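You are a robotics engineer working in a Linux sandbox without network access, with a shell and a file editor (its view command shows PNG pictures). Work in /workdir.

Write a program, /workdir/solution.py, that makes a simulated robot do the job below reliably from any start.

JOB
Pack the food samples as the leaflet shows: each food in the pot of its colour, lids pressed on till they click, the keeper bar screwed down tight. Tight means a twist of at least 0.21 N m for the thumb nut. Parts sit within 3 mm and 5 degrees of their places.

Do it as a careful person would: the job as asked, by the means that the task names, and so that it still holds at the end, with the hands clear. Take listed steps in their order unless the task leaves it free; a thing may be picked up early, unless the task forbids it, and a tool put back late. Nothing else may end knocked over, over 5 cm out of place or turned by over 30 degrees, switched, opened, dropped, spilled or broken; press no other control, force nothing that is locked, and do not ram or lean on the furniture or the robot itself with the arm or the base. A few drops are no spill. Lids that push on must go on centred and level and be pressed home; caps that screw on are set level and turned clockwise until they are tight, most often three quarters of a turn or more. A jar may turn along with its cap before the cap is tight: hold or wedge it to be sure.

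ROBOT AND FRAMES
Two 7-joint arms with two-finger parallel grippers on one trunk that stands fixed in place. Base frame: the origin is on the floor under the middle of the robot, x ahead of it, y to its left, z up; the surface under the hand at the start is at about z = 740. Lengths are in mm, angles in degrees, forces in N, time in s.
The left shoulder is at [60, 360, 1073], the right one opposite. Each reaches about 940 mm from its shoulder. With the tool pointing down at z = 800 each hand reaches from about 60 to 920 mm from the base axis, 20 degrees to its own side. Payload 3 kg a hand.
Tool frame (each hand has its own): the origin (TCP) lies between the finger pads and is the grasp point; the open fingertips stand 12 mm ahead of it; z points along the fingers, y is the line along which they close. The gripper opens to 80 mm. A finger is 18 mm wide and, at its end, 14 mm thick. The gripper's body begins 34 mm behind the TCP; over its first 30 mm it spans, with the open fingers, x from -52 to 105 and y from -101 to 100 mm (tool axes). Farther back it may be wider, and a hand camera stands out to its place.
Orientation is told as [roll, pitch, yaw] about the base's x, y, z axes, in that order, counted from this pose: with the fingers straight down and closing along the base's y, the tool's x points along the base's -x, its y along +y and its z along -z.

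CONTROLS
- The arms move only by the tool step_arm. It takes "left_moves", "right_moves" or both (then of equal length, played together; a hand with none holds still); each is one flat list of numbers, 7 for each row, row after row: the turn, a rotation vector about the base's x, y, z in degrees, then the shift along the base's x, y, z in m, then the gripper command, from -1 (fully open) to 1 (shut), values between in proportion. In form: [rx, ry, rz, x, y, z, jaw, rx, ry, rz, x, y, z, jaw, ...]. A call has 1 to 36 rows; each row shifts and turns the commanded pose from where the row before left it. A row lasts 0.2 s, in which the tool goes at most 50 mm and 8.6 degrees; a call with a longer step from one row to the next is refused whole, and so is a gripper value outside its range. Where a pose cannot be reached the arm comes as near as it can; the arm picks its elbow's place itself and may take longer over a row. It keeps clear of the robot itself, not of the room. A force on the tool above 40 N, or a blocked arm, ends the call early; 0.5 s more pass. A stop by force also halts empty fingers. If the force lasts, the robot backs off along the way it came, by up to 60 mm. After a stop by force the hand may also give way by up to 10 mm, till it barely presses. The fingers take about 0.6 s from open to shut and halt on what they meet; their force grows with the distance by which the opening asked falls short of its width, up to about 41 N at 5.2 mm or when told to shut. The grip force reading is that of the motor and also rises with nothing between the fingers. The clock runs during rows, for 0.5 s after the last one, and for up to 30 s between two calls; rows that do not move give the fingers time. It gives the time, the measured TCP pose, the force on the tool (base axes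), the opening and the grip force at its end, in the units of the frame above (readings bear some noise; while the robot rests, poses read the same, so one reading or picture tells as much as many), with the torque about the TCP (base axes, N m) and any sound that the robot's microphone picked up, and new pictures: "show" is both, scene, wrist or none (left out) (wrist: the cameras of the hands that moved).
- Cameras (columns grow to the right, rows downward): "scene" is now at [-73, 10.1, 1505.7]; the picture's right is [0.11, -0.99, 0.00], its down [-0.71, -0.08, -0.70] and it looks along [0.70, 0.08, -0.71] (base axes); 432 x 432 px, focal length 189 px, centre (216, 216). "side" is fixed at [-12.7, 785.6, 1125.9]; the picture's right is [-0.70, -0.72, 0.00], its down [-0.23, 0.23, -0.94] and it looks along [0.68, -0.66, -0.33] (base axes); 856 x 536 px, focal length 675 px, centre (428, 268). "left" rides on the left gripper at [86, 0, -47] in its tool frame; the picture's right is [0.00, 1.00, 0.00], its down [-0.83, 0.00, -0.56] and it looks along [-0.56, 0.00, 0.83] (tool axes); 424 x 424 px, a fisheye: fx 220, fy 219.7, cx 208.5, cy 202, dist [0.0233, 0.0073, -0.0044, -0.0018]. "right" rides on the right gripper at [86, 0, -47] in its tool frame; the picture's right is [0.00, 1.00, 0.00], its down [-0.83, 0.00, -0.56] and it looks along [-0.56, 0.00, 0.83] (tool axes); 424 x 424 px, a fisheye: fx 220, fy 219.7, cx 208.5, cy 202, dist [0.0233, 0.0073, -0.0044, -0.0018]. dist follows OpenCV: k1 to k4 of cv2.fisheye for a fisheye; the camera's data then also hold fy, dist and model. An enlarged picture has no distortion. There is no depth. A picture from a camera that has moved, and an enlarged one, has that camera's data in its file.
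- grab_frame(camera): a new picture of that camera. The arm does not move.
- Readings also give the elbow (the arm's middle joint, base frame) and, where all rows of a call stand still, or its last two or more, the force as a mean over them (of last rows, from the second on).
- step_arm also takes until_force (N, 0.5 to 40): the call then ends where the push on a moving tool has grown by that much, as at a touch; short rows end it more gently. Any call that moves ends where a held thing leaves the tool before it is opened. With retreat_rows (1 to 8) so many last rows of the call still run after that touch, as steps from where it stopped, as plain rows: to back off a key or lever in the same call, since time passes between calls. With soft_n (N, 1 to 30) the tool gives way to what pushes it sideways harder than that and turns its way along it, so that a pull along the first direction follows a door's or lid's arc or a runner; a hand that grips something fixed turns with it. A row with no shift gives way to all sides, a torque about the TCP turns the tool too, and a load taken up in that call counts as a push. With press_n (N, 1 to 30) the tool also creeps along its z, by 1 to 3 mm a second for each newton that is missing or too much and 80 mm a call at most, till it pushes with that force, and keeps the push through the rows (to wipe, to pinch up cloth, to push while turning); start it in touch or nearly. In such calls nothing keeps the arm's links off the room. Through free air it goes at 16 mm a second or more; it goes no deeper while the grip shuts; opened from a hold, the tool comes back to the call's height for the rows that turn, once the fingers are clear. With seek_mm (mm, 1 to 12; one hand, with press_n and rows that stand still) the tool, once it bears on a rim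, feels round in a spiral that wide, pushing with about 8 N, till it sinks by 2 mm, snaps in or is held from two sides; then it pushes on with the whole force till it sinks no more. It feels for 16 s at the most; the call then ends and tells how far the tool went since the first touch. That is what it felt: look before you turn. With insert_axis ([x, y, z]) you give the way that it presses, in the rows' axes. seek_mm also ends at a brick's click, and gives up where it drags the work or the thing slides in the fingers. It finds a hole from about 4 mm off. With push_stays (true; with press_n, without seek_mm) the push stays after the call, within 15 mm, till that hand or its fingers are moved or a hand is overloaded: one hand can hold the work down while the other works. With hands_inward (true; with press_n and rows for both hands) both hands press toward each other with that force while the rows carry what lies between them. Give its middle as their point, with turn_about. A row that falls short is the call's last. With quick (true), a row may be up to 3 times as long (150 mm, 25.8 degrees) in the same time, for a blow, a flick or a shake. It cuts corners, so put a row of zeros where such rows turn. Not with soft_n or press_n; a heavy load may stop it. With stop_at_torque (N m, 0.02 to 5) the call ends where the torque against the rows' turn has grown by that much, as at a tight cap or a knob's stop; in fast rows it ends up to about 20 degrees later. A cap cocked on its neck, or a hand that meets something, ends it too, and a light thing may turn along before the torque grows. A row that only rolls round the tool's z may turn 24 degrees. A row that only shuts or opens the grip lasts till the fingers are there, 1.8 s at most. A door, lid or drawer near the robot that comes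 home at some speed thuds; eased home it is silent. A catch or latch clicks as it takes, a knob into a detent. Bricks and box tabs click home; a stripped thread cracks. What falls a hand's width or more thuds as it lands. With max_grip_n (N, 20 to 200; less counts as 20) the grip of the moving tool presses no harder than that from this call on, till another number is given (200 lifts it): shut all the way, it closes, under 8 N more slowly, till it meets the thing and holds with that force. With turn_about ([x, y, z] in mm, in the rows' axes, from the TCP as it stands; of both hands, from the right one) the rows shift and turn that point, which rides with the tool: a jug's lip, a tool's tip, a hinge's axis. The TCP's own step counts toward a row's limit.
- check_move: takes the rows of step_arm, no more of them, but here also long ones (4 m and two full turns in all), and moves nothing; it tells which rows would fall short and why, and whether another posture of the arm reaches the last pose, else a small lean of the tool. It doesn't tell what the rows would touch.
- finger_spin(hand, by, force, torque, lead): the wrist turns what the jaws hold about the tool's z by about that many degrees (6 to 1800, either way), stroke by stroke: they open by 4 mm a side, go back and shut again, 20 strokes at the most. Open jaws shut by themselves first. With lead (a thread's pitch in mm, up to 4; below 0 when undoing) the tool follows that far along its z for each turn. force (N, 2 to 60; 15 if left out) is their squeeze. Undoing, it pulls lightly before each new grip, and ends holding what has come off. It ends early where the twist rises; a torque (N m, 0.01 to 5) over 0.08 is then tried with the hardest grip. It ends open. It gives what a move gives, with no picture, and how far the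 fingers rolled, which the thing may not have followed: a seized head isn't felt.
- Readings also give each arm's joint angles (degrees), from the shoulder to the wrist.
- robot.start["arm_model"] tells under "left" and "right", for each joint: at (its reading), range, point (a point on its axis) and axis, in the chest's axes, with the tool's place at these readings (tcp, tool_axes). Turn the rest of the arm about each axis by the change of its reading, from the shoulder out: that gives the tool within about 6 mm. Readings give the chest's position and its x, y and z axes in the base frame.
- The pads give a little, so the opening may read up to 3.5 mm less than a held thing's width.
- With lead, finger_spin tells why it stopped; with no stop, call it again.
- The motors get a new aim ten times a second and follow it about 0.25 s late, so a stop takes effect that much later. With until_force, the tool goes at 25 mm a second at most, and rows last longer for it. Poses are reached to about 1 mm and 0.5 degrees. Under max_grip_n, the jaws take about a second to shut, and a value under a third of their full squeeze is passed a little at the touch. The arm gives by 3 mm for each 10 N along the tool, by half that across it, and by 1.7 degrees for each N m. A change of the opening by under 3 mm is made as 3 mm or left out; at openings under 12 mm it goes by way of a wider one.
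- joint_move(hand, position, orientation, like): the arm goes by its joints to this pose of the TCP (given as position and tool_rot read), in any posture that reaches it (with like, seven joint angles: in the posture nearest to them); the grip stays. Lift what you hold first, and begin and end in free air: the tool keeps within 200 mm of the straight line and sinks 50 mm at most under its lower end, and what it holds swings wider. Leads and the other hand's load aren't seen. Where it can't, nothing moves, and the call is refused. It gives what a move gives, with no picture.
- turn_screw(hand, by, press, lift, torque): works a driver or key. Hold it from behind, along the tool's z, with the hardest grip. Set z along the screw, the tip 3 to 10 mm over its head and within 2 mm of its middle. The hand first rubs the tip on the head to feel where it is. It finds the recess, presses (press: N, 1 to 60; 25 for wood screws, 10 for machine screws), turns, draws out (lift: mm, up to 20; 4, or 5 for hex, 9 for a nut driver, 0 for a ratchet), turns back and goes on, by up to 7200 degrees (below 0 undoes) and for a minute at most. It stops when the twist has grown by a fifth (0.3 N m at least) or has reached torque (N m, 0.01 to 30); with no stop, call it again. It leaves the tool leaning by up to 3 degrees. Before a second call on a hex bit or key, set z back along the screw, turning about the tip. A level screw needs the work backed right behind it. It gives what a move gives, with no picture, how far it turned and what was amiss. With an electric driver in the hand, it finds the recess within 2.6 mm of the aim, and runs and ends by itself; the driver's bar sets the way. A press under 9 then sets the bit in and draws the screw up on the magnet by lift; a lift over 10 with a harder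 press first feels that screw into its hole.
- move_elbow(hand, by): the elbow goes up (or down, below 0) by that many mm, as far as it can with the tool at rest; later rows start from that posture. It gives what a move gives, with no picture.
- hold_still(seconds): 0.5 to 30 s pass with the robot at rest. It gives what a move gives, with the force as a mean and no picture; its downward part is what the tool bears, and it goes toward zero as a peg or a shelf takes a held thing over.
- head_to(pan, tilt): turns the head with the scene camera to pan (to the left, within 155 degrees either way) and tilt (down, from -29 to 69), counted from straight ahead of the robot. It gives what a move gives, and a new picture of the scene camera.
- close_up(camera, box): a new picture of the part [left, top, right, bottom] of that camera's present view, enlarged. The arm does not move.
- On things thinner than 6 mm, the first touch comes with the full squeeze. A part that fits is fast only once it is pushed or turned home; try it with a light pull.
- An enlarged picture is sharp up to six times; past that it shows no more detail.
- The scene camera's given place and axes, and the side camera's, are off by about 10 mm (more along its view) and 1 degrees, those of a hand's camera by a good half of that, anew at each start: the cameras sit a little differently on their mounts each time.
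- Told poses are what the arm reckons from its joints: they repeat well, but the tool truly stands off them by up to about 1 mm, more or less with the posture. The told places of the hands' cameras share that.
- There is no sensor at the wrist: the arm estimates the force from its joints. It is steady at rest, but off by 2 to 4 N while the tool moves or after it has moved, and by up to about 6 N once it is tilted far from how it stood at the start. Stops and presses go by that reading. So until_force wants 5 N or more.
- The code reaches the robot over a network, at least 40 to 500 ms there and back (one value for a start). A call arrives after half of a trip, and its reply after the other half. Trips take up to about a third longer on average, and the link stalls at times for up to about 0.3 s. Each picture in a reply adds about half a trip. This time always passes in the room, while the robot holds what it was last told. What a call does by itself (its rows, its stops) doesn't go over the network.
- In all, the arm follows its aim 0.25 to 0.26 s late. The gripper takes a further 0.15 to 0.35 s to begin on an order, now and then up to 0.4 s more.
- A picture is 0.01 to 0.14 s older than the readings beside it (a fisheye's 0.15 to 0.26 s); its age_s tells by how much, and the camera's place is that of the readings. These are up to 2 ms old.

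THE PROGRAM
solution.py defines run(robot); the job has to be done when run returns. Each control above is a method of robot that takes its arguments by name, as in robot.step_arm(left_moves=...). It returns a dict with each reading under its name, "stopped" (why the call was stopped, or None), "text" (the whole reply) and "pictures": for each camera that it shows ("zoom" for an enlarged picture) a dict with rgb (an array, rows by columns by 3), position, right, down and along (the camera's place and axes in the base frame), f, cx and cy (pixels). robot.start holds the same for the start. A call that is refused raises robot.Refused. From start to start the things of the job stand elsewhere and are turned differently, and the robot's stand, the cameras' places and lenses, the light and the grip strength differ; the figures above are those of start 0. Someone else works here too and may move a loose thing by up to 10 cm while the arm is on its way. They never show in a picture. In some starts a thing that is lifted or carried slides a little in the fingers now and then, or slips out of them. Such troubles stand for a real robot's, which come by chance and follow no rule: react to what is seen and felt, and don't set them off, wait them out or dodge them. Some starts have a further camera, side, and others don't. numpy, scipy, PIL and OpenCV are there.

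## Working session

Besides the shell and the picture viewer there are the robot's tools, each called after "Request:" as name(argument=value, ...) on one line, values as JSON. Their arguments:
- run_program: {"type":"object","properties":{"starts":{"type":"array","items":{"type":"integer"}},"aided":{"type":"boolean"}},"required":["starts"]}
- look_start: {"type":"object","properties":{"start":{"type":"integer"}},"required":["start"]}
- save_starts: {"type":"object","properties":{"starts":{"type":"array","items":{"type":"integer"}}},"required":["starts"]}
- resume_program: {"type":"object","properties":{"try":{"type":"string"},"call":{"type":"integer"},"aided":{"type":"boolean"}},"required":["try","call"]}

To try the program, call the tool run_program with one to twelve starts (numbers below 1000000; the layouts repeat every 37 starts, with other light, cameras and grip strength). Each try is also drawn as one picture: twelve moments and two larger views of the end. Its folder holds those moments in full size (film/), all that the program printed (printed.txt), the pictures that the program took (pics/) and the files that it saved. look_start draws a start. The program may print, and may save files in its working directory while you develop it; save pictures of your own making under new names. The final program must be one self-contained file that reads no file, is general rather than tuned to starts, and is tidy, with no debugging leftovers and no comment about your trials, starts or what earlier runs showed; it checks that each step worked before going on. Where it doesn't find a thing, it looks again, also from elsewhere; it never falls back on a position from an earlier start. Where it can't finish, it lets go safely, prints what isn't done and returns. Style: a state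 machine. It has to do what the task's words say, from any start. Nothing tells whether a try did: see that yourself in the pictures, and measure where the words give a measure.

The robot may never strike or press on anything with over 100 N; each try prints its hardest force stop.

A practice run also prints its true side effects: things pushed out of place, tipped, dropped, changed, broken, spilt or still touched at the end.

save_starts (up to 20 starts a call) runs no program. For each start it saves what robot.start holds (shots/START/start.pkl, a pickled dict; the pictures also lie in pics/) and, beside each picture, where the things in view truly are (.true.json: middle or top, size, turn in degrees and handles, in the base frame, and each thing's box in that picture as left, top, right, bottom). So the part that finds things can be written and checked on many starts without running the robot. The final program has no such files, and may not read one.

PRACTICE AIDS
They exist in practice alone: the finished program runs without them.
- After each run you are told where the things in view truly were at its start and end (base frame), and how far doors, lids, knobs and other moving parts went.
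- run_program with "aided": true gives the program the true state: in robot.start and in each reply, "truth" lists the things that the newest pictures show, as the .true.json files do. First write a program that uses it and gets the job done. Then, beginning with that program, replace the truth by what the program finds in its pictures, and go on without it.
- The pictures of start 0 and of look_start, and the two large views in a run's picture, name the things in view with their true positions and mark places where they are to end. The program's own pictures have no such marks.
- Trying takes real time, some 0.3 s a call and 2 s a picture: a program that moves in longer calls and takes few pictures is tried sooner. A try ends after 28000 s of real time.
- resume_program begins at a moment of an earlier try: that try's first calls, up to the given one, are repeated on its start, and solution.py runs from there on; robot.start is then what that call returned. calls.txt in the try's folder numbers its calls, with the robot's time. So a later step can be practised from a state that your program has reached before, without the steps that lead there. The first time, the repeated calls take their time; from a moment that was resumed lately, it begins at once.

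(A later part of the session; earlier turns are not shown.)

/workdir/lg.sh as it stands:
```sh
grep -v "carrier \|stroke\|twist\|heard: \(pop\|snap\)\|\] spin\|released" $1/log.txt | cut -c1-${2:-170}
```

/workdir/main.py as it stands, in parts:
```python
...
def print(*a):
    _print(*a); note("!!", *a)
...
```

Request:
run_program(starts=[211,213,157,216,207,210,217,209])

```text
start 211: the program ran to its end; ended at 1722 s after 1051 calls; force stops 0; side effects: none; picture: runs/089_start211/film.png
truly, at the start (base frame, mm): sample carrier middle [666.0, 164.0, 782.0], turned 88.0 degrees; white sample pot middle [821.0, 293.0, 762.0], turned 72.0 degrees; rice ball middle [574.0, -198.0, 756.0], turned -70.0 degrees; brown sample pot middle [806.0, 382.0, 762.0], turned 80.0 degrees; chicken bite middle [636.0, -119.0, 755.0], turned -56.0 degrees; orange sample pot middle [900.0, 606.0, 762.0], turned 137.0 degrees; carrot round middle [560.0, -54.0, 755.0], turned -84.0 degrees; yellow sample pot middle [804.0, 538.0, 762.0], turned 106.0 degrees; small corn round middle [567.0, -126.0, 754.0], turned -77.0 degrees; green sample pot middle [631.0, 654.0, 762.0], turned 169.0 degrees; chayote cube middle [629.0, -48.0, 755.0], turned -63.0 degrees; red sample pot middle [808.0, 166.0, 762.0], turned -86.0 degrees; watermelon cube middle [643.0, -191.0, 755.0], turned -49.0 degrees; keeper bar middle [790.0, -119.0, 757.0], turned -109.0 degrees; pot lid middle [536.0, 603.0, 747.0], turned -86.0 degrees; pot lid middle [574.0, 515.0, 747.0], turned 137.0 degrees
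truly, at the end (base frame, mm): sample carrier middle [664.0, 164.0, 782.0], turned 87.0 degrees; white sample pot middle [614.0, 85.0, 769.0], turned 101.0 degrees; rice ball middle [613.0, 85.0, 763.0], turned -73.0 degrees; brown sample pot middle [619.0, 165.0, 769.0], turned 73.0 degrees; chicken bite middle [619.0, 165.0, 762.0], turned -95.0 degrees; orange sample pot middle [623.0, 249.0, 769.0], turned 158.0 degrees; carrot round middle [622.0, 248.0, 762.0], turned -72.0 degrees; yellow sample pot middle [707.0, 81.0, 769.0], turned 88.0 degrees; small corn round middle [705.0, 83.0, 761.0], turned -82.0 degrees; green sample pot middle [710.0, 162.0, 769.0], turned 146.0 degrees; chayote cube middle [706.0, 163.0, 762.0], turned -95.0 degrees; red sample pot middle [714.0, 243.0, 769.0], turned -88.0 degrees; watermelon cube middle [714.0, 244.0, 762.0], turned -3.0 degrees; keeper bar middle [664.0, 164.0, 801.0], turned -93.0 degrees; pot lid middle [707.0, 81.0, 790.0], turned -135.0 degrees; pot lid middle [710.0, 162.0, 790.0], turned 140.0 degrees
spin: dropped
grasp: the left hand has lost what it held
approach: no arm can bring the thumb nut to its place
approach: no arm can bring the thumb nut to its place
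approach: no arm can bring the thumb nut to its place
approach: no arm can bring the thumb nut to its place
approach: no arm can bring the thumb nut to its place
approach: no arm can bring the thumb nut to its place
approach: no arm can bring the thumb nut to its place
not done: nut

start 213: the program ran to its end; ended at 1702 s after 766 calls; force stops 0; side effects: none; picture: runs/089_start213/film.png
truly, at the start (base frame, mm): sample carrier middle [645.0, 83.0, 782.0], turned -10.0 degrees; white sample pot middle [732.0, 370.0, 762.0], turned -97.0 degrees; rice ball middle [492.0, -280.0, 756.0], turned -85.0 degrees; brown sample pot middle [466.0, 419.0, 762.0], turned 144.0 degrees; chicken bite middle [572.0, -219.0, 755.0], turned -71.0 degrees; orange sample pot middle [771.0, 494.0, 762.0], turned -175.0 degrees; carrot round middle [514.0, -137.0, 755.0], turned -99.0 degrees; yellow sample pot middle [888.0, 307.0, 762.0], turned -139.0 degrees; small corn round middle [503.0, -208.0, 754.0], turned -92.0 degrees; green sample pot middle [601.0, 476.0, 762.0], turned -135.0 degrees; chayote cube middle [583.0, -147.0, 755.0], turned -78.0 degrees; red sample pot middle [653.0, 362.0, 762.0], turned 22.0 degrees; watermelon cube middle [562.0, -290.0, 755.0], turned -64.0 degrees; keeper bar middle [734.0, -177.0, 757.0], turned -78.0 degrees; pot lid middle [559.0, 361.0, 747.0], turned -144.0 degrees; pot lid middle [474.0, 300.0, 747.0], turned -88.0 degrees
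truly, at the end (base frame, mm): sample carrier middle [639.0, 82.0, 782.0], turned -11.0 degrees; white sample pot middle [565.0, 141.0, 770.0], turned -117.0 degrees; rice ball middle [566.0, 140.0, 764.0], turned -103.0 degrees; brown sample pot middle [648.0, 127.0, 770.0], turned -174.0 degrees; chicken bite middle [647.0, 127.0, 763.0], turned -10.0 degrees; orange sample pot middle [728.0, 111.0, 770.0], turned 180.0 degrees; carrot round middle [729.0, 109.0, 762.0], turned -79.0 degrees; yellow sample pot middle [550.0, 52.0, 769.0], turned -157.0 degrees; small corn round middle [549.0, 52.0, 761.0], turned -89.0 degrees; green sample pot middle [630.0, 36.0, 770.0], turned 158.0 degrees; chayote cube middle [629.0, 36.0, 762.0], turned -104.0 degrees; red sample pot middle [712.0, 22.0, 769.0], turned 19.0 degrees; watermelon cube middle [711.0, 21.0, 762.0], turned -98.0 degrees; keeper bar middle [639.0, 81.0, 801.0], turned -11.0 degrees; pot lid middle [630.0, 36.0, 790.0], turned 163.0 degrees; pot lid middle [712.0, 22.0, 789.0], turned -74.0 degrees
spin: dropped
spin: dropped
spin: dropped
recover: the left arm stopped: out of reach
grasp: something is in the way to the thumb nut
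the thumb nut is tight at 0.49 N m

start 157: the program ran to its end; ended at 2082 s after 986 calls; force stops 0; side effects: none; picture: runs/089_start157/film.png
truly, at the start (base frame, mm): sample carrier middle [580.0, 0.0, 782.0], turned -90.0 degrees; white sample pot middle [618.0, 422.0, 762.0], turned 139.0 degrees; rice ball middle [417.0, -372.0, 756.0], turned -63.0 degrees; brown sample pot middle [409.0, -57.0, 762.0], turned 21.0 degrees; chicken bite middle [469.0, -285.0, 755.0], turned -49.0 degrees; orange sample pot middle [651.0, 209.0, 762.0], turned -150.0 degrees; carrot round middle [384.0, -231.0, 755.0], turned -77.0 degrees; yellow sample pot middle [648.0, 313.0, 762.0], turned -18.0 degrees; small corn round middle [401.0, -301.0, 754.0], turned -70.0 degrees; green sample pot middle [510.0, 557.0, 762.0], turned 49.0 degrees; chayote cube middle [452.0, -215.0, 755.0], turned -56.0 degrees; red sample pot middle [568.0, 344.0, 762.0], turned -89.0 degrees; watermelon cube middle [485.0, -355.0, 755.0], turned -42.0 degrees; keeper bar middle [635.0, -258.0, 757.0], turned -67.0 degrees; pot lid middle [326.0, 396.0, 747.0], turned -135.0 degrees; pot lid middle [381.0, 52.0, 747.0], turned -144.0 degrees
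truly, at the end (base frame, mm): sample carrier middle [576.0, 1.0, 782.0], turned -90.0 degrees; white sample pot middle [621.0, 82.0, 769.0], turned 168.0 degrees; rice ball middle [622.0, 82.0, 763.0], turned -64.0 degrees; brown sample pot middle [621.0, 0.0, 769.0], turned 30.0 degrees; chicken bite middle [620.0, 0.0, 762.0], turned -95.0 degrees; orange sample pot middle [620.0, -81.0, 769.0], turned -152.0 degrees; carrot round middle [621.0, -80.0, 762.0], turned -72.0 degrees; yellow sample pot middle [531.0, 83.0, 770.0], turned -15.0 degrees; small corn round middle [529.0, 84.0, 762.0], turned -50.0 degrees; green sample pot middle [529.0, 2.0, 770.0], turned -112.0 degrees; chayote cube middle [530.0, 2.0, 762.0], turned 1.0 degrees; red sample pot middle [528.0, -80.0, 770.0], turned -89.0 degrees; watermelon cube middle [529.0, -80.0, 763.0], turned 1.0 degrees; keeper bar middle [576.0, 1.0, 801.0], turned -91.0 degrees; pot lid middle [530.0, 2.0, 790.0], turned -142.0 degrees; pot lid middle [620.0, -81.0, 789.0], turned -144.0 degrees
carry: the right hand has lost what it held
grasp: the lid is not where it was
grasp: the left hand has lost what it held
spin: dropped
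grasp: the left hand has lost what it held
spin: dropped
spin: dropped
the thumb nut is tight at 0.38 N m

start 216: the program ran to its end; ended at 2112 s after 1010 calls; force stops 0; side effects: none; picture: runs/089_start216/film.png
truly, at the start (base frame, mm): sample carrier middle [673.0, 170.0, 782.0], turned -178.0 degrees; white sample pot middle [661.0, 552.0, 762.0], turned 20.0 degrees; rice ball middle [525.0, -179.0, 756.0], turned -77.0 degrees; brown sample pot middle [448.0, 514.0, 762.0], turned 106.0 degrees; chicken bite middle [596.0, -108.0, 755.0], turned -63.0 degrees; orange sample pot middle [848.0, 377.0, 762.0], turned -98.0 degrees; carrot round middle [528.0, -34.0, 755.0], turned -91.0 degrees; yellow sample pot middle [812.0, 481.0, 762.0], turned -136.0 degrees; small corn round middle [526.0, -106.0, 754.0], turned -84.0 degrees; green sample pot middle [578.0, 504.0, 762.0], turned -149.0 degrees; chayote cube middle [598.0, -36.0, 755.0], turned -70.0 degrees; red sample pot middle [574.0, 329.0, 762.0], turned -72.0 degrees; watermelon cube middle [595.0, -180.0, 755.0], turned -56.0 degrees; keeper bar middle [722.0, -91.0, 757.0], turned -99.0 degrees; pot lid middle [468.0, 213.0, 747.0], turned -122.0 degrees; pot lid middle [813.0, 591.0, 747.0], turned -15.0 degrees
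truly, at the end (base frame, mm): sample carrier middle [672.0, 173.0, 782.0], turned -178.0 degrees; white sample pot middle [757.0, 130.0, 769.0], turned 23.0 degrees; rice ball middle [755.0, 130.0, 763.0], turned -96.0 degrees; brown sample pot middle [675.0, 127.0, 769.0], turned 38.0 degrees; chicken bite middle [675.0, 127.0, 762.0], turned -1.0 degrees; orange sample pot middle [593.0, 124.0, 769.0], turned -104.0 degrees; carrot round middle [594.0, 124.0, 762.0], turned -86.0 degrees; yellow sample pot middle [754.0, 221.0, 769.0], turned -157.0 degrees; small corn round middle [752.0, 221.0, 761.0], turned -81.0 degrees; green sample pot middle [672.0, 218.0, 769.0], turned -92.0 degrees; chayote cube middle [670.0, 219.0, 762.0], turned -88.0 degrees; red sample pot middle [589.0, 215.0, 769.0], turned -81.0 degrees; watermelon cube middle [589.0, 214.0, 762.0], turned -88.0 degrees; keeper bar middle [672.0, 172.0, 801.0], turned -178.0 degrees; pot lid middle [675.0, 127.0, 790.0], turned -110.0 degrees; pot lid middle [754.0, 221.0, 790.0], turned -21.0 degrees
spin: dropped
approach: no arm can bring the thumb nut to its place
approach: no arm can bring the thumb nut to its place
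approach: no arm can bring the thumb nut to its place
approach: no arm can bring the thumb nut to its place
approach: no arm can bring the thumb nut to its place
approach: no arm can bring the thumb nut to its place
approach: no arm can bring the thumb nut to its place
approach: no arm can bring the thumb nut to its place
not done: nut

start 207: the program ran to its end; ended at 1055 s after 536 calls; force stops 0; side effects: none; picture: runs/089_start207/film.png
truly, at the start (base frame, mm): sample carrier middle [565.0, 90.0, 782.0], turned -90.0 degrees; white sample pot middle [588.0, 556.0, 762.0], turned 1.0 degrees; rice ball middle [456.0, -324.0, 756.0], turned -75.0 degrees; brown sample pot middle [490.0, 349.0, 762.0], turned -77.0 degrees; chicken bite middle [525.0, -250.0, 755.0], turned -61.0 degrees; orange sample pot middle [804.0, 400.0, 762.0], turned -79.0 degrees; carrot round middle [454.0, -179.0, 755.0], turned -89.0 degrees; yellow sample pot middle [870.0, 517.0, 762.0], turned -11.0 degrees; small corn round middle [455.0, -251.0, 754.0], turned -82.0 degrees; green sample pot middle [606.0, 291.0, 762.0], turned -165.0 degrees; chayote cube middle [524.0, -178.0, 755.0], turned -68.0 degrees; red sample pot middle [643.0, 480.0, 762.0], turned 171.0 degrees; watermelon cube middle [526.0, -322.0, 755.0], turned -54.0 degrees; keeper bar middle [697.0, -237.0, 757.0], turned -74.0 degrees; pot lid middle [496.0, 424.0, 747.0], turned 2.0 degrees; pot lid middle [379.0, 358.0, 747.0], turned -108.0 degrees
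truly, at the end (base frame, mm): sample carrier middle [563.0, 88.0, 782.0], turned -90.0 degrees; white sample pot middle [610.0, 169.0, 769.0], turned 17.0 degrees; rice ball middle [609.0, 170.0, 763.0], turned -55.0 degrees; brown sample pot middle [610.0, 89.0, 769.0], turned -81.0 degrees; chicken bite middle [610.0, 90.0, 762.0], turned -99.0 degrees; orange sample pot middle [609.0, 6.0, 769.0], turned -79.0 degrees; carrot round middle [608.0, 5.0, 762.0], turned -85.0 degrees; yellow sample pot middle [517.0, 170.0, 769.0], turned -46.0 degrees; small corn round middle [517.0, 169.0, 761.0], turned -57.0 degrees; green sample pot middle [518.0, 89.0, 769.0], turned 33.0 degrees; chayote cube middle [517.0, 88.0, 762.0], turned -91.0 degrees; red sample pot middle [517.0, 7.0, 769.0], turned 156.0 degrees; watermelon cube middle [518.0, 7.0, 762.0], turned -90.0 degrees; keeper bar middle [564.0, 89.0, 801.0], turned -90.0 degrees; pot lid middle [518.0, 89.0, 790.0], turned 10.0 degrees; pot lid middle [517.0, 7.0, 790.0], turned -113.0 degrees
spin: dropped
recover: the right arm stopped: out of reach
recover: the right arm stopped: out of reach
recover: the right arm stopped: out of reach
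recover: the right arm stopped: out of reach
recover: the right arm stopped: out of reach
recover: the right arm stopped: out of reach
recover: the right arm stopped: out of reach
recover: the right arm stopped: out of reach
not done: nut

start 210: the program ran to its end; ended at 1327 s after 693 calls; force stops 0; side effects: press nut1 tipped; keep nut on the floor; press nut1 was pushed out of place; picture: runs/089_start210/film.png
truly, at the start (base frame, mm): sample carrier middle [606.0, -5.0, 782.0], turned 174.0 degrees; white sample pot middle [895.0, 475.0, 762.0], turned 95.0 degrees; rice ball middle [577.0, -349.0, 756.0], turned -73.0 degrees; brown sample pot middle [653.0, 531.0, 762.0], turned -17.0 degrees; chicken bite middle [643.0, -274.0, 755.0], turned -59.0 degrees; orange sample pot middle [723.0, 334.0, 762.0], turned -100.0 degrees; carrot round middle [570.0, -205.0, 755.0], turned -87.0 degrees; yellow sample pot middle [763.0, 502.0, 762.0], turned 126.0 degrees; small corn round middle [573.0, -277.0, 754.0], turned -80.0 degrees; green sample pot middle [815.0, 178.0, 762.0], turned -89.0 degrees; chayote cube middle [640.0, -202.0, 755.0], turned -66.0 degrees; red sample pot middle [594.0, 408.0, 762.0], turned 46.0 degrees; watermelon cube middle [647.0, -345.0, 755.0], turned -52.0 degrees; keeper bar middle [810.0, -281.0, 757.0], turned -83.0 degrees; pot lid middle [513.0, 213.0, 747.0], turned -124.0 degrees; pot lid middle [754.0, 415.0, 747.0], turned -3.0 degrees
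truly, at the end (base frame, mm): sample carrier middle [605.0, -3.0, 782.0], turned 174.0 degrees; white sample pot middle [681.0, -57.0, 769.0], turned 75.0 degrees; rice ball middle [681.0, -58.0, 763.0], turned -69.0 degrees; brown sample pot middle [600.0, -50.0, 769.0], turned -81.0 degrees; chicken bite middle [599.0, -50.0, 762.0], turned -11.0 degrees; orange sample pot middle [518.0, -39.0, 769.0], turned -101.0 degrees; carrot round middle [520.0, -39.0, 762.0], turned -89.0 degrees; yellow sample pot middle [692.0, 34.0, 769.0], turned 95.0 degrees; small corn round middle [692.0, 35.0, 761.0], turned -76.0 degrees; green sample pot middle [610.0, 43.0, 769.0], turned -11.0 degrees; chayote cube middle [611.0, 43.0, 762.0], turned -96.0 degrees; red sample pot middle [529.0, 52.0, 769.0], turned 20.0 degrees; watermelon cube middle [530.0, 51.0, 762.0], turned -6.0 degrees; keeper bar middle [605.0, -2.0, 801.0], turned -6.0 degrees; pot lid middle [518.0, -39.0, 790.0], turned -125.0 degrees; pot lid middle [610.0, 43.0, 790.0], turned -48.0 degrees
grasp: the green pot is not where it was
spin: dropped
spin: dropped
recover: the left arm stopped: out of reach
recover: the left arm stopped: out of reach
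recover: the left arm stopped: out of reach
recover: the left arm stopped: out of reach
recover: the left arm stopped: out of reach
recover: the left arm stopped: out of reach
recover: the left arm stopped: out of reach
recover: the left arm stopped: out of reach
not done: nut

start 217: the program ran to its end; ended at 1705 s after 898 calls; force stops 0; side effects: none; picture: runs/089_start217/film.png
truly, at the start (base frame, mm): sample carrier middle [654.0, 6.0, 782.0], turned -93.0 degrees; white sample pot middle [644.0, 541.0, 762.0], turned 106.0 degrees; rice ball middle [470.0, -357.0, 756.0], turned -78.0 degrees; brown sample pot middle [525.0, 533.0, 762.0], turned 179.0 degrees; chicken bite middle [543.0, -288.0, 755.0], turned -64.0 degrees; orange sample pot middle [715.0, 378.0, 762.0], turned -172.0 degrees; carrot round middle [475.0, -213.0, 755.0], turned -92.0 degrees; yellow sample pot middle [747.0, 479.0, 762.0], turned 3.0 degrees; small corn round middle [473.0, -285.0, 754.0], turned -85.0 degrees; green sample pot middle [662.0, 214.0, 762.0], turned -89.0 degrees; chayote cube middle [545.0, -216.0, 755.0], turned -71.0 degrees; red sample pot middle [718.0, 290.0, 762.0], turned 71.0 degrees; watermelon cube middle [540.0, -359.0, 755.0], turned -57.0 degrees; keeper bar middle [782.0, -273.0, 757.0], turned -71.0 degrees; pot lid middle [467.0, 263.0, 747.0], turned 59.0 degrees; pot lid middle [470.0, 398.0, 747.0], turned 67.0 degrees
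truly, at the end (base frame, mm): sample carrier middle [646.0, 3.0, 782.0], turned -93.0 degrees; white sample pot middle [697.0, 83.0, 769.0], turned 119.0 degrees; rice ball middle [696.0, 83.0, 763.0], turned -71.0 degrees; brown sample pot middle [693.0, 1.0, 769.0], turned -174.0 degrees; chicken bite middle [691.0, 1.0, 762.0], turned -95.0 degrees; orange sample pot middle [687.0, -81.0, 770.0], turned -173.0 degrees; carrot round middle [688.0, -80.0, 762.0], turned -87.0 degrees; yellow sample pot middle [604.0, 87.0, 769.0], turned -1.0 degrees; small corn round middle [604.0, 86.0, 761.0], turned -80.0 degrees; green sample pot middle [599.0, 6.0, 769.0], turned 121.0 degrees; chayote cube middle [599.0, 7.0, 762.0], turned -8.0 degrees; red sample pot middle [595.0, -77.0, 770.0], turned 73.0 degrees; watermelon cube middle [598.0, -81.0, 763.0], turned -93.0 degrees; keeper bar middle [645.0, 3.0, 801.0], turned -94.0 degrees; pot lid middle [697.0, 83.0, 790.0], turned 69.0 degrees; pot lid middle [600.0, 6.0, 789.0], turned 42.0 degrees
spin: dropped
grasp: the right hand has lost what it held
spin: dropped
grasp: the left hand has lost what it held
carry: the right hand has lost what it held
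spin: dropped
the thumb nut is tight at 0.31 N m

start 209: the program ran to its end; ended at 1778 s after 861 calls; force stops 0; side effects: none; picture: runs/089_start209/film.png
truly, at the start (base frame, mm): sample carrier middle [755.0, 85.0, 782.0], turned -94.0 degrees; white sample pot middle [760.0, 313.0, 762.0], turned 55.0 degrees; rice ball middle [621.0, -327.0, 756.0], turned -74.0 degrees; brown sample pot middle [844.0, 327.0, 762.0], turned 26.0 degrees; chicken bite middle [688.0, -252.0, 755.0], turned -60.0 degrees; orange sample pot middle [918.0, 520.0, 762.0], turned 139.0 degrees; carrot round middle [616.0, -183.0, 755.0], turned -88.0 degrees; yellow sample pot middle [580.0, 449.0, 762.0], turned 134.0 degrees; small corn round middle [619.0, -254.0, 754.0], turned -81.0 degrees; green sample pot middle [800.0, 548.0, 762.0], turned 148.0 degrees; chayote cube middle [686.0, -180.0, 755.0], turned -67.0 degrees; red sample pot middle [719.0, 459.0, 762.0], turned 110.0 degrees; watermelon cube middle [691.0, -324.0, 755.0], turned -53.0 degrees; keeper bar middle [905.0, -200.0, 757.0], turned -89.0 degrees; pot lid middle [582.0, 545.0, 747.0], turned -60.0 degrees; pot lid middle [557.0, 291.0, 747.0], turned 87.0 degrees
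truly, at the end (base frame, mm): sample carrier middle [749.0, 87.0, 782.0], turned -94.0 degrees; white sample pot middle [801.0, 164.0, 769.0], turned 78.0 degrees; rice ball middle [802.0, 164.0, 763.0], turned -90.0 degrees; brown sample pot middle [795.0, 84.0, 769.0], turned 19.0 degrees; chicken bite middle [794.0, 83.0, 762.0], turned -98.0 degrees; orange sample pot middle [788.0, 2.0, 769.0], turned -172.0 degrees; carrot round middle [791.0, 7.0, 762.0], turned -83.0 degrees; yellow sample pot middle [710.0, 172.0, 770.0], turned 115.0 degrees; small corn round middle [708.0, 173.0, 762.0], turned -80.0 degrees; green sample pot middle [703.0, 91.0, 770.0], turned 132.0 degrees; chayote cube middle [703.0, 92.0, 762.0], turned -96.0 degrees; red sample pot middle [697.0, 10.0, 770.0], turned 90.0 degrees; watermelon cube middle [698.0, 10.0, 763.0], turned -95.0 degrees; keeper bar middle [749.0, 88.0, 801.0], turned 85.0 degrees; pot lid middle [710.0, 172.0, 790.0], turned -65.0 degrees; pot lid middle [703.0, 91.0, 790.0], turned 76.0 degrees
spin: dropped
spin: dropped
spin: dropped
the thumb nut is tight at 0.47 N m
```

```bash
cd /workdir && cp final_v3.py solution.py && for s in 211 216; do echo "== $s"; sh lg.sh runs/089_start$s 200 | sed -n "/DROP/,\$p" | grep "DROP\|plan\|make out\|askew\|collar\|!!\|set down" | head -22; done; for s in 207 210; do echo "== $s"; sh lg.sh runs/089_start$s 160 | grep -A6 "DROP" | tail -7; done
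```

```text
== 211
   [533] DROP <[472. 306. 858.] y98 l75>
   [536] !! spin: dropped
   [547] make out thumb nut 3 0:[468. 331. 740.] y-0 0.285 90:[463. 328. 740.] y6 0.064 90:[466. 329. 740.] y-176 0.040
   [547] plan thumb nut 0 left 0.80 <[468. 331. 759.] y-45 l0> <[666. 163. 825.] y-42 l0> None
   [551] collar 0.32
   [552] plan thumb nut 180 left 140.70 <[467. 329. 758.] y75 l-27> <[639. 446. 762.] y60 l48> [634. 438. 740.]
   [556] collar 0.23
   [562] !! grasp: the left hand has lost what it held
   [575] make out thumb nut 3 0:[455. 332. 740.] y177 0.045 90:[458. 331. 740.] y175 0.199 90:[455. 332. 740.] y-7 0.154
   [575] plan thumb nut 90 left 90.01 <[458. 331. 760.] y-5 l0> <[634. 438. 760.] y-5 l0> [634. 438. 740.]
   [591] set down 0.10 [1.9 0.3 1.3]
   [605] make out thumb nut 3 0:[632. 403. 740.] y175 0.027 90:[632. 405. 740.] y169 0.207 90:[629. 405. 740.] y-3 0.172
   [605] plan thumb nut 90 left 90.15 <[632. 405. 760.] y-11 l0> <[634. 438. 760.] y19 l0> [634. 438. 740.]
   [621] set down -0.10 [0.5 0.8 1.8]
   [635] make out thumb nut 3 0:[634. 439. 740.] y-160 0.028 90:[634. 439. 740.] y-156 0.217 90:[631. 438. 740.] y14 0.177
   [635] plan thumb nut 90 left 90.17 <[634. 439. 760.] y24 l0> <[634. 438. 760.] y24 l0> [634. 438. 740.]
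   [651] set down -0.10 [-0.1  0.9  5.1]
   [665] make out thumb nut 3 0:[633. 439. 740.] y-155 0.028 90:[635. 439. 740.] y-155 0.232 90:[632. 438. 740.] y21 0.145
   [665] plan thumb nut 90 left 90.17 <[635. 439. 760.] y25 l0> <[634. 438. 760.] y25 l0> [634. 438. 740.]
   [681] set down 0.00 [1.5 2.5 4.8]
   [695] make out thumb nut 3 0:[633. 439. 740.] y-154 0.029 90:[633. 439. 740.] y-152 0.209 90:[631. 438. 740.] y26 0.139
   [695] plan thumb nut 90 left 90.21 <[633. 439. 760.] y28 l0> <[634. 438. 760.] y-2 l0> [634. 438. 740.]
== 216
   [529] DROP <[495. 360. 847.] y106 l75>
   [532] !! spin: dropped
   [543] make out thumb nut 3 0:[509. 312. 740.] y-75 0.024 90:[509. 312. 740.] y-75 0.161 90:[509. 310. 740.] y109 0.089
   [543] plan thumb nut 90 left 90.69 <[509. 312. 760.] y-75 l0> <[538. 374. 760.] y-165 l0> [538. 374. 740.]
   [557] set down -0.40 [-0.5  0.7  0.7]
   [568] make out thumb nut 3 0:[537. 371. 740.] y-166 0.027 90:[538. 373. 740.] y-162 0.221 90:[535. 372. 740.] y10 0.189
   [568] plan thumb nut 90 left 90.16 <[538. 373. 760.] y18 l0> <[538. 406. 760.] y18 l0> [538. 406. 740.]
   [582] set down 0.20 [-0.9  0.3  4.3]
   [593] make out thumb nut 3 0:[538. 406. 740.] y-162 0.028 90:[538. 406. 740.] y-164 0.209 90:[535. 405. 740.] y12 0.186
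   [593] plan thumb nut 90 left 90.10 <[538. 406. 760.] y16 l0> <[538. 406. 760.] y16 l0> [538. 406. 740.]
   [607] set down -0.20 [ 0.2 -1.3  1.8]
   [618] make out thumb nut 3 0:[538. 407. 740.] y-163 0.028 90:[538. 407. 740.] y-163 0.219 90:[535. 406. 740.] y13 0.196
   [618] plan thumb nut 90 left 90.11 <[538. 407. 760.] y17 l0> <[538. 406. 760.] y17 l0> [538. 406. 740.]
   [632] set down -0.10 [-0.3 -0.1  4. ]
   [643] make out thumb nut 3 0:[538. 406. 740.] y-162 0.027 90:[538. 406. 740.] y-158 0.209 90:[535. 405. 740.] y12 0.190
   [643] plan thumb nut 90 left 90.16 <[538. 406. 760.] y22 l0> <[538. 406. 760.] y22 l0> [538. 406. 740.]
   [658] set down -0.10 [ 0.5 -0.4  0.3]
   [669] make out thumb nut 3 0:[540. 408. 740.] y-158 0.026 90:[538. 407. 740.] y-158 0.230 90:[535. 406. 740.] y20 0.150
   [669] plan thumb nut 90 left 90.17 <[538. 407. 760.] y22 l0> <[538. 406. 760.] y22 l0> [538. 406. 740.]
   [685] set down -0.40 [-0.2  0.6  3. ]
   [698] make out thumb nut 3 0:[538. 406. 740.] y-159 0.024 90:[538. 406. 740.] y-159 0.223 90:[535. 404. 740.] y21 0.137
   [698] plan thumb nut 90 left 90.16 <[538. 406. 760.] y21 l0> <[538. 406. 760.] y21 l0> [538. 406. 740.]
== 207
   [512] DROP <[571. -48. 833.] y-35 l85>
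   [515] !! spin: dropped
[515] RECOVER  t=1024
   [519] << step_arm None right hand out of reach, approached as far as the arm can: row 3 (row 3: the arm is stretched; short by 23.0 mm and 0.0 degrees)
   [519] !! recover: the right arm stopped: out of reach
[519] RECOVER  t=1031
   [521] << step_arm None right hand out of reach, approached as far as the arm can: row 2 (row 2: the arm is stretched; short by 5.0 mm and 0.0 degrees)
== 210
   [669] DROP <[493. 282. 852.] y-24 l85>
   [671] << step_arm None heard: thud
   [672] !! spin: dropped
[672] RECOVER  t=1301
   [676] << step_arm None left hand out of reach, approached as far as the arm can: row 3 (row 3: the arm is stretched; short by 21.0 mm and 0.0 degrees)
   [676] !! recover: the left arm stopped: out of reach
[676] RECOVER  t=1307
```

```bash
cd /workdir && for s in 213 157 217 209 210; do echo "== $s"; sed -n "/CHOOSE ('nut'/,\$p" runs/089_start$s/log.txt | python3 -c "
import sys,re
o=[]
for l in sys.stdin:
    w=l.split()
    if len(w)<3: continue
    if w[1]=='DROP': o.append('\nDROP')
    elif w[1]=='plan': o.append('plan'+w[4]+w[5][0])
    elif w[1]=='collar': o.append('c'+w[2])
    elif w[1]=='hop': o.append('h')
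    elif w[1]=='down': o.append('down'+w[2])
    elif w[1]=='score': o.append('s'+w[2])
    elif w[1]=='!!' and 'dropped' not in l: o.append('!'+w[2])
print(' '.join(o).replace('h h','hh').replace('h h','hh'))"; done
```

```text
== 213
plan0l s1.00 c0.01 h down0.40 
DROP plan0r s0.87 c0.04 h down0.40 
DROP plan0l s0.96 c0.01 h down0.30 
DROP !recover: plan0l s0.60 c0.42 plan180l s0.74 c0.26 !grasp: plan180r s0.66 c0.33 plan84r s0.83 plan0r s1.00 c0.01 h down0.20 !the
== 157
plan0l s0.97 c0.01 !grasp: plan0l s0.60 c0.32 plan180l s0.74 c0.32 plan90r s0.97 plan0l s1.00 c0.02 h down0.30 
DROP plan177l s0.76 plan0l s1.00 c0.01 !grasp: plan0l s0.56 c0.30 plan180l s0.83 c0.47 plan90r s1.00 plan0r s0.94 c0.01 hh down0.40 
DROP plan0l s0.43 c0.46 plan180r s0.76 c0.43 plan0l s1.00 c0.01 h down0.40 
DROP plan0l s0.97 c0.01 h down0.29 !the
== 217
plan0r s0.97 c0.01 h down-0.00 
DROP plan0r s1.00 c0.01 !grasp: plan0r s1.00 c0.01 h down0.30 
DROP plan0l s0.63 c0.33 plan180l s0.75 c0.28 !grasp: plan0r s0.51 c0.27 plan180l s0.75 c0.23 plan90r s0.99 !carry: plan0l s0.93 c0.01 h down0.20 
DROP plan0l s0.54 c0.33 plan180l s0.67 c0.26 plan93l s0.79 plan0l s0.97 c0.02 h down0.40 !the
== 209
plan0l s0.77 c0.05 h down0.30 
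DROP plan0l s0.60 c0.27 plan180l s0.72 c0.28 plan90l s0.84 plan0l s0.97 c0.01 h down0.40 
DROP plan0l s0.56 c0.29 plan180l s0.79 c0.24 plan90l s0.97 plan0l s0.99 c0.01 h down0.50 
DROP plan0l s0.97 c0.01 h down0.50 !the
== 210
plan0l s1.00 c0.01 h down0.20 
DROP plan0l s1.00 c0.01 h down-3.20 
DROP !recover: !recover: !recover: !recover: !recover: !recover: !recover: !recover: !not
```

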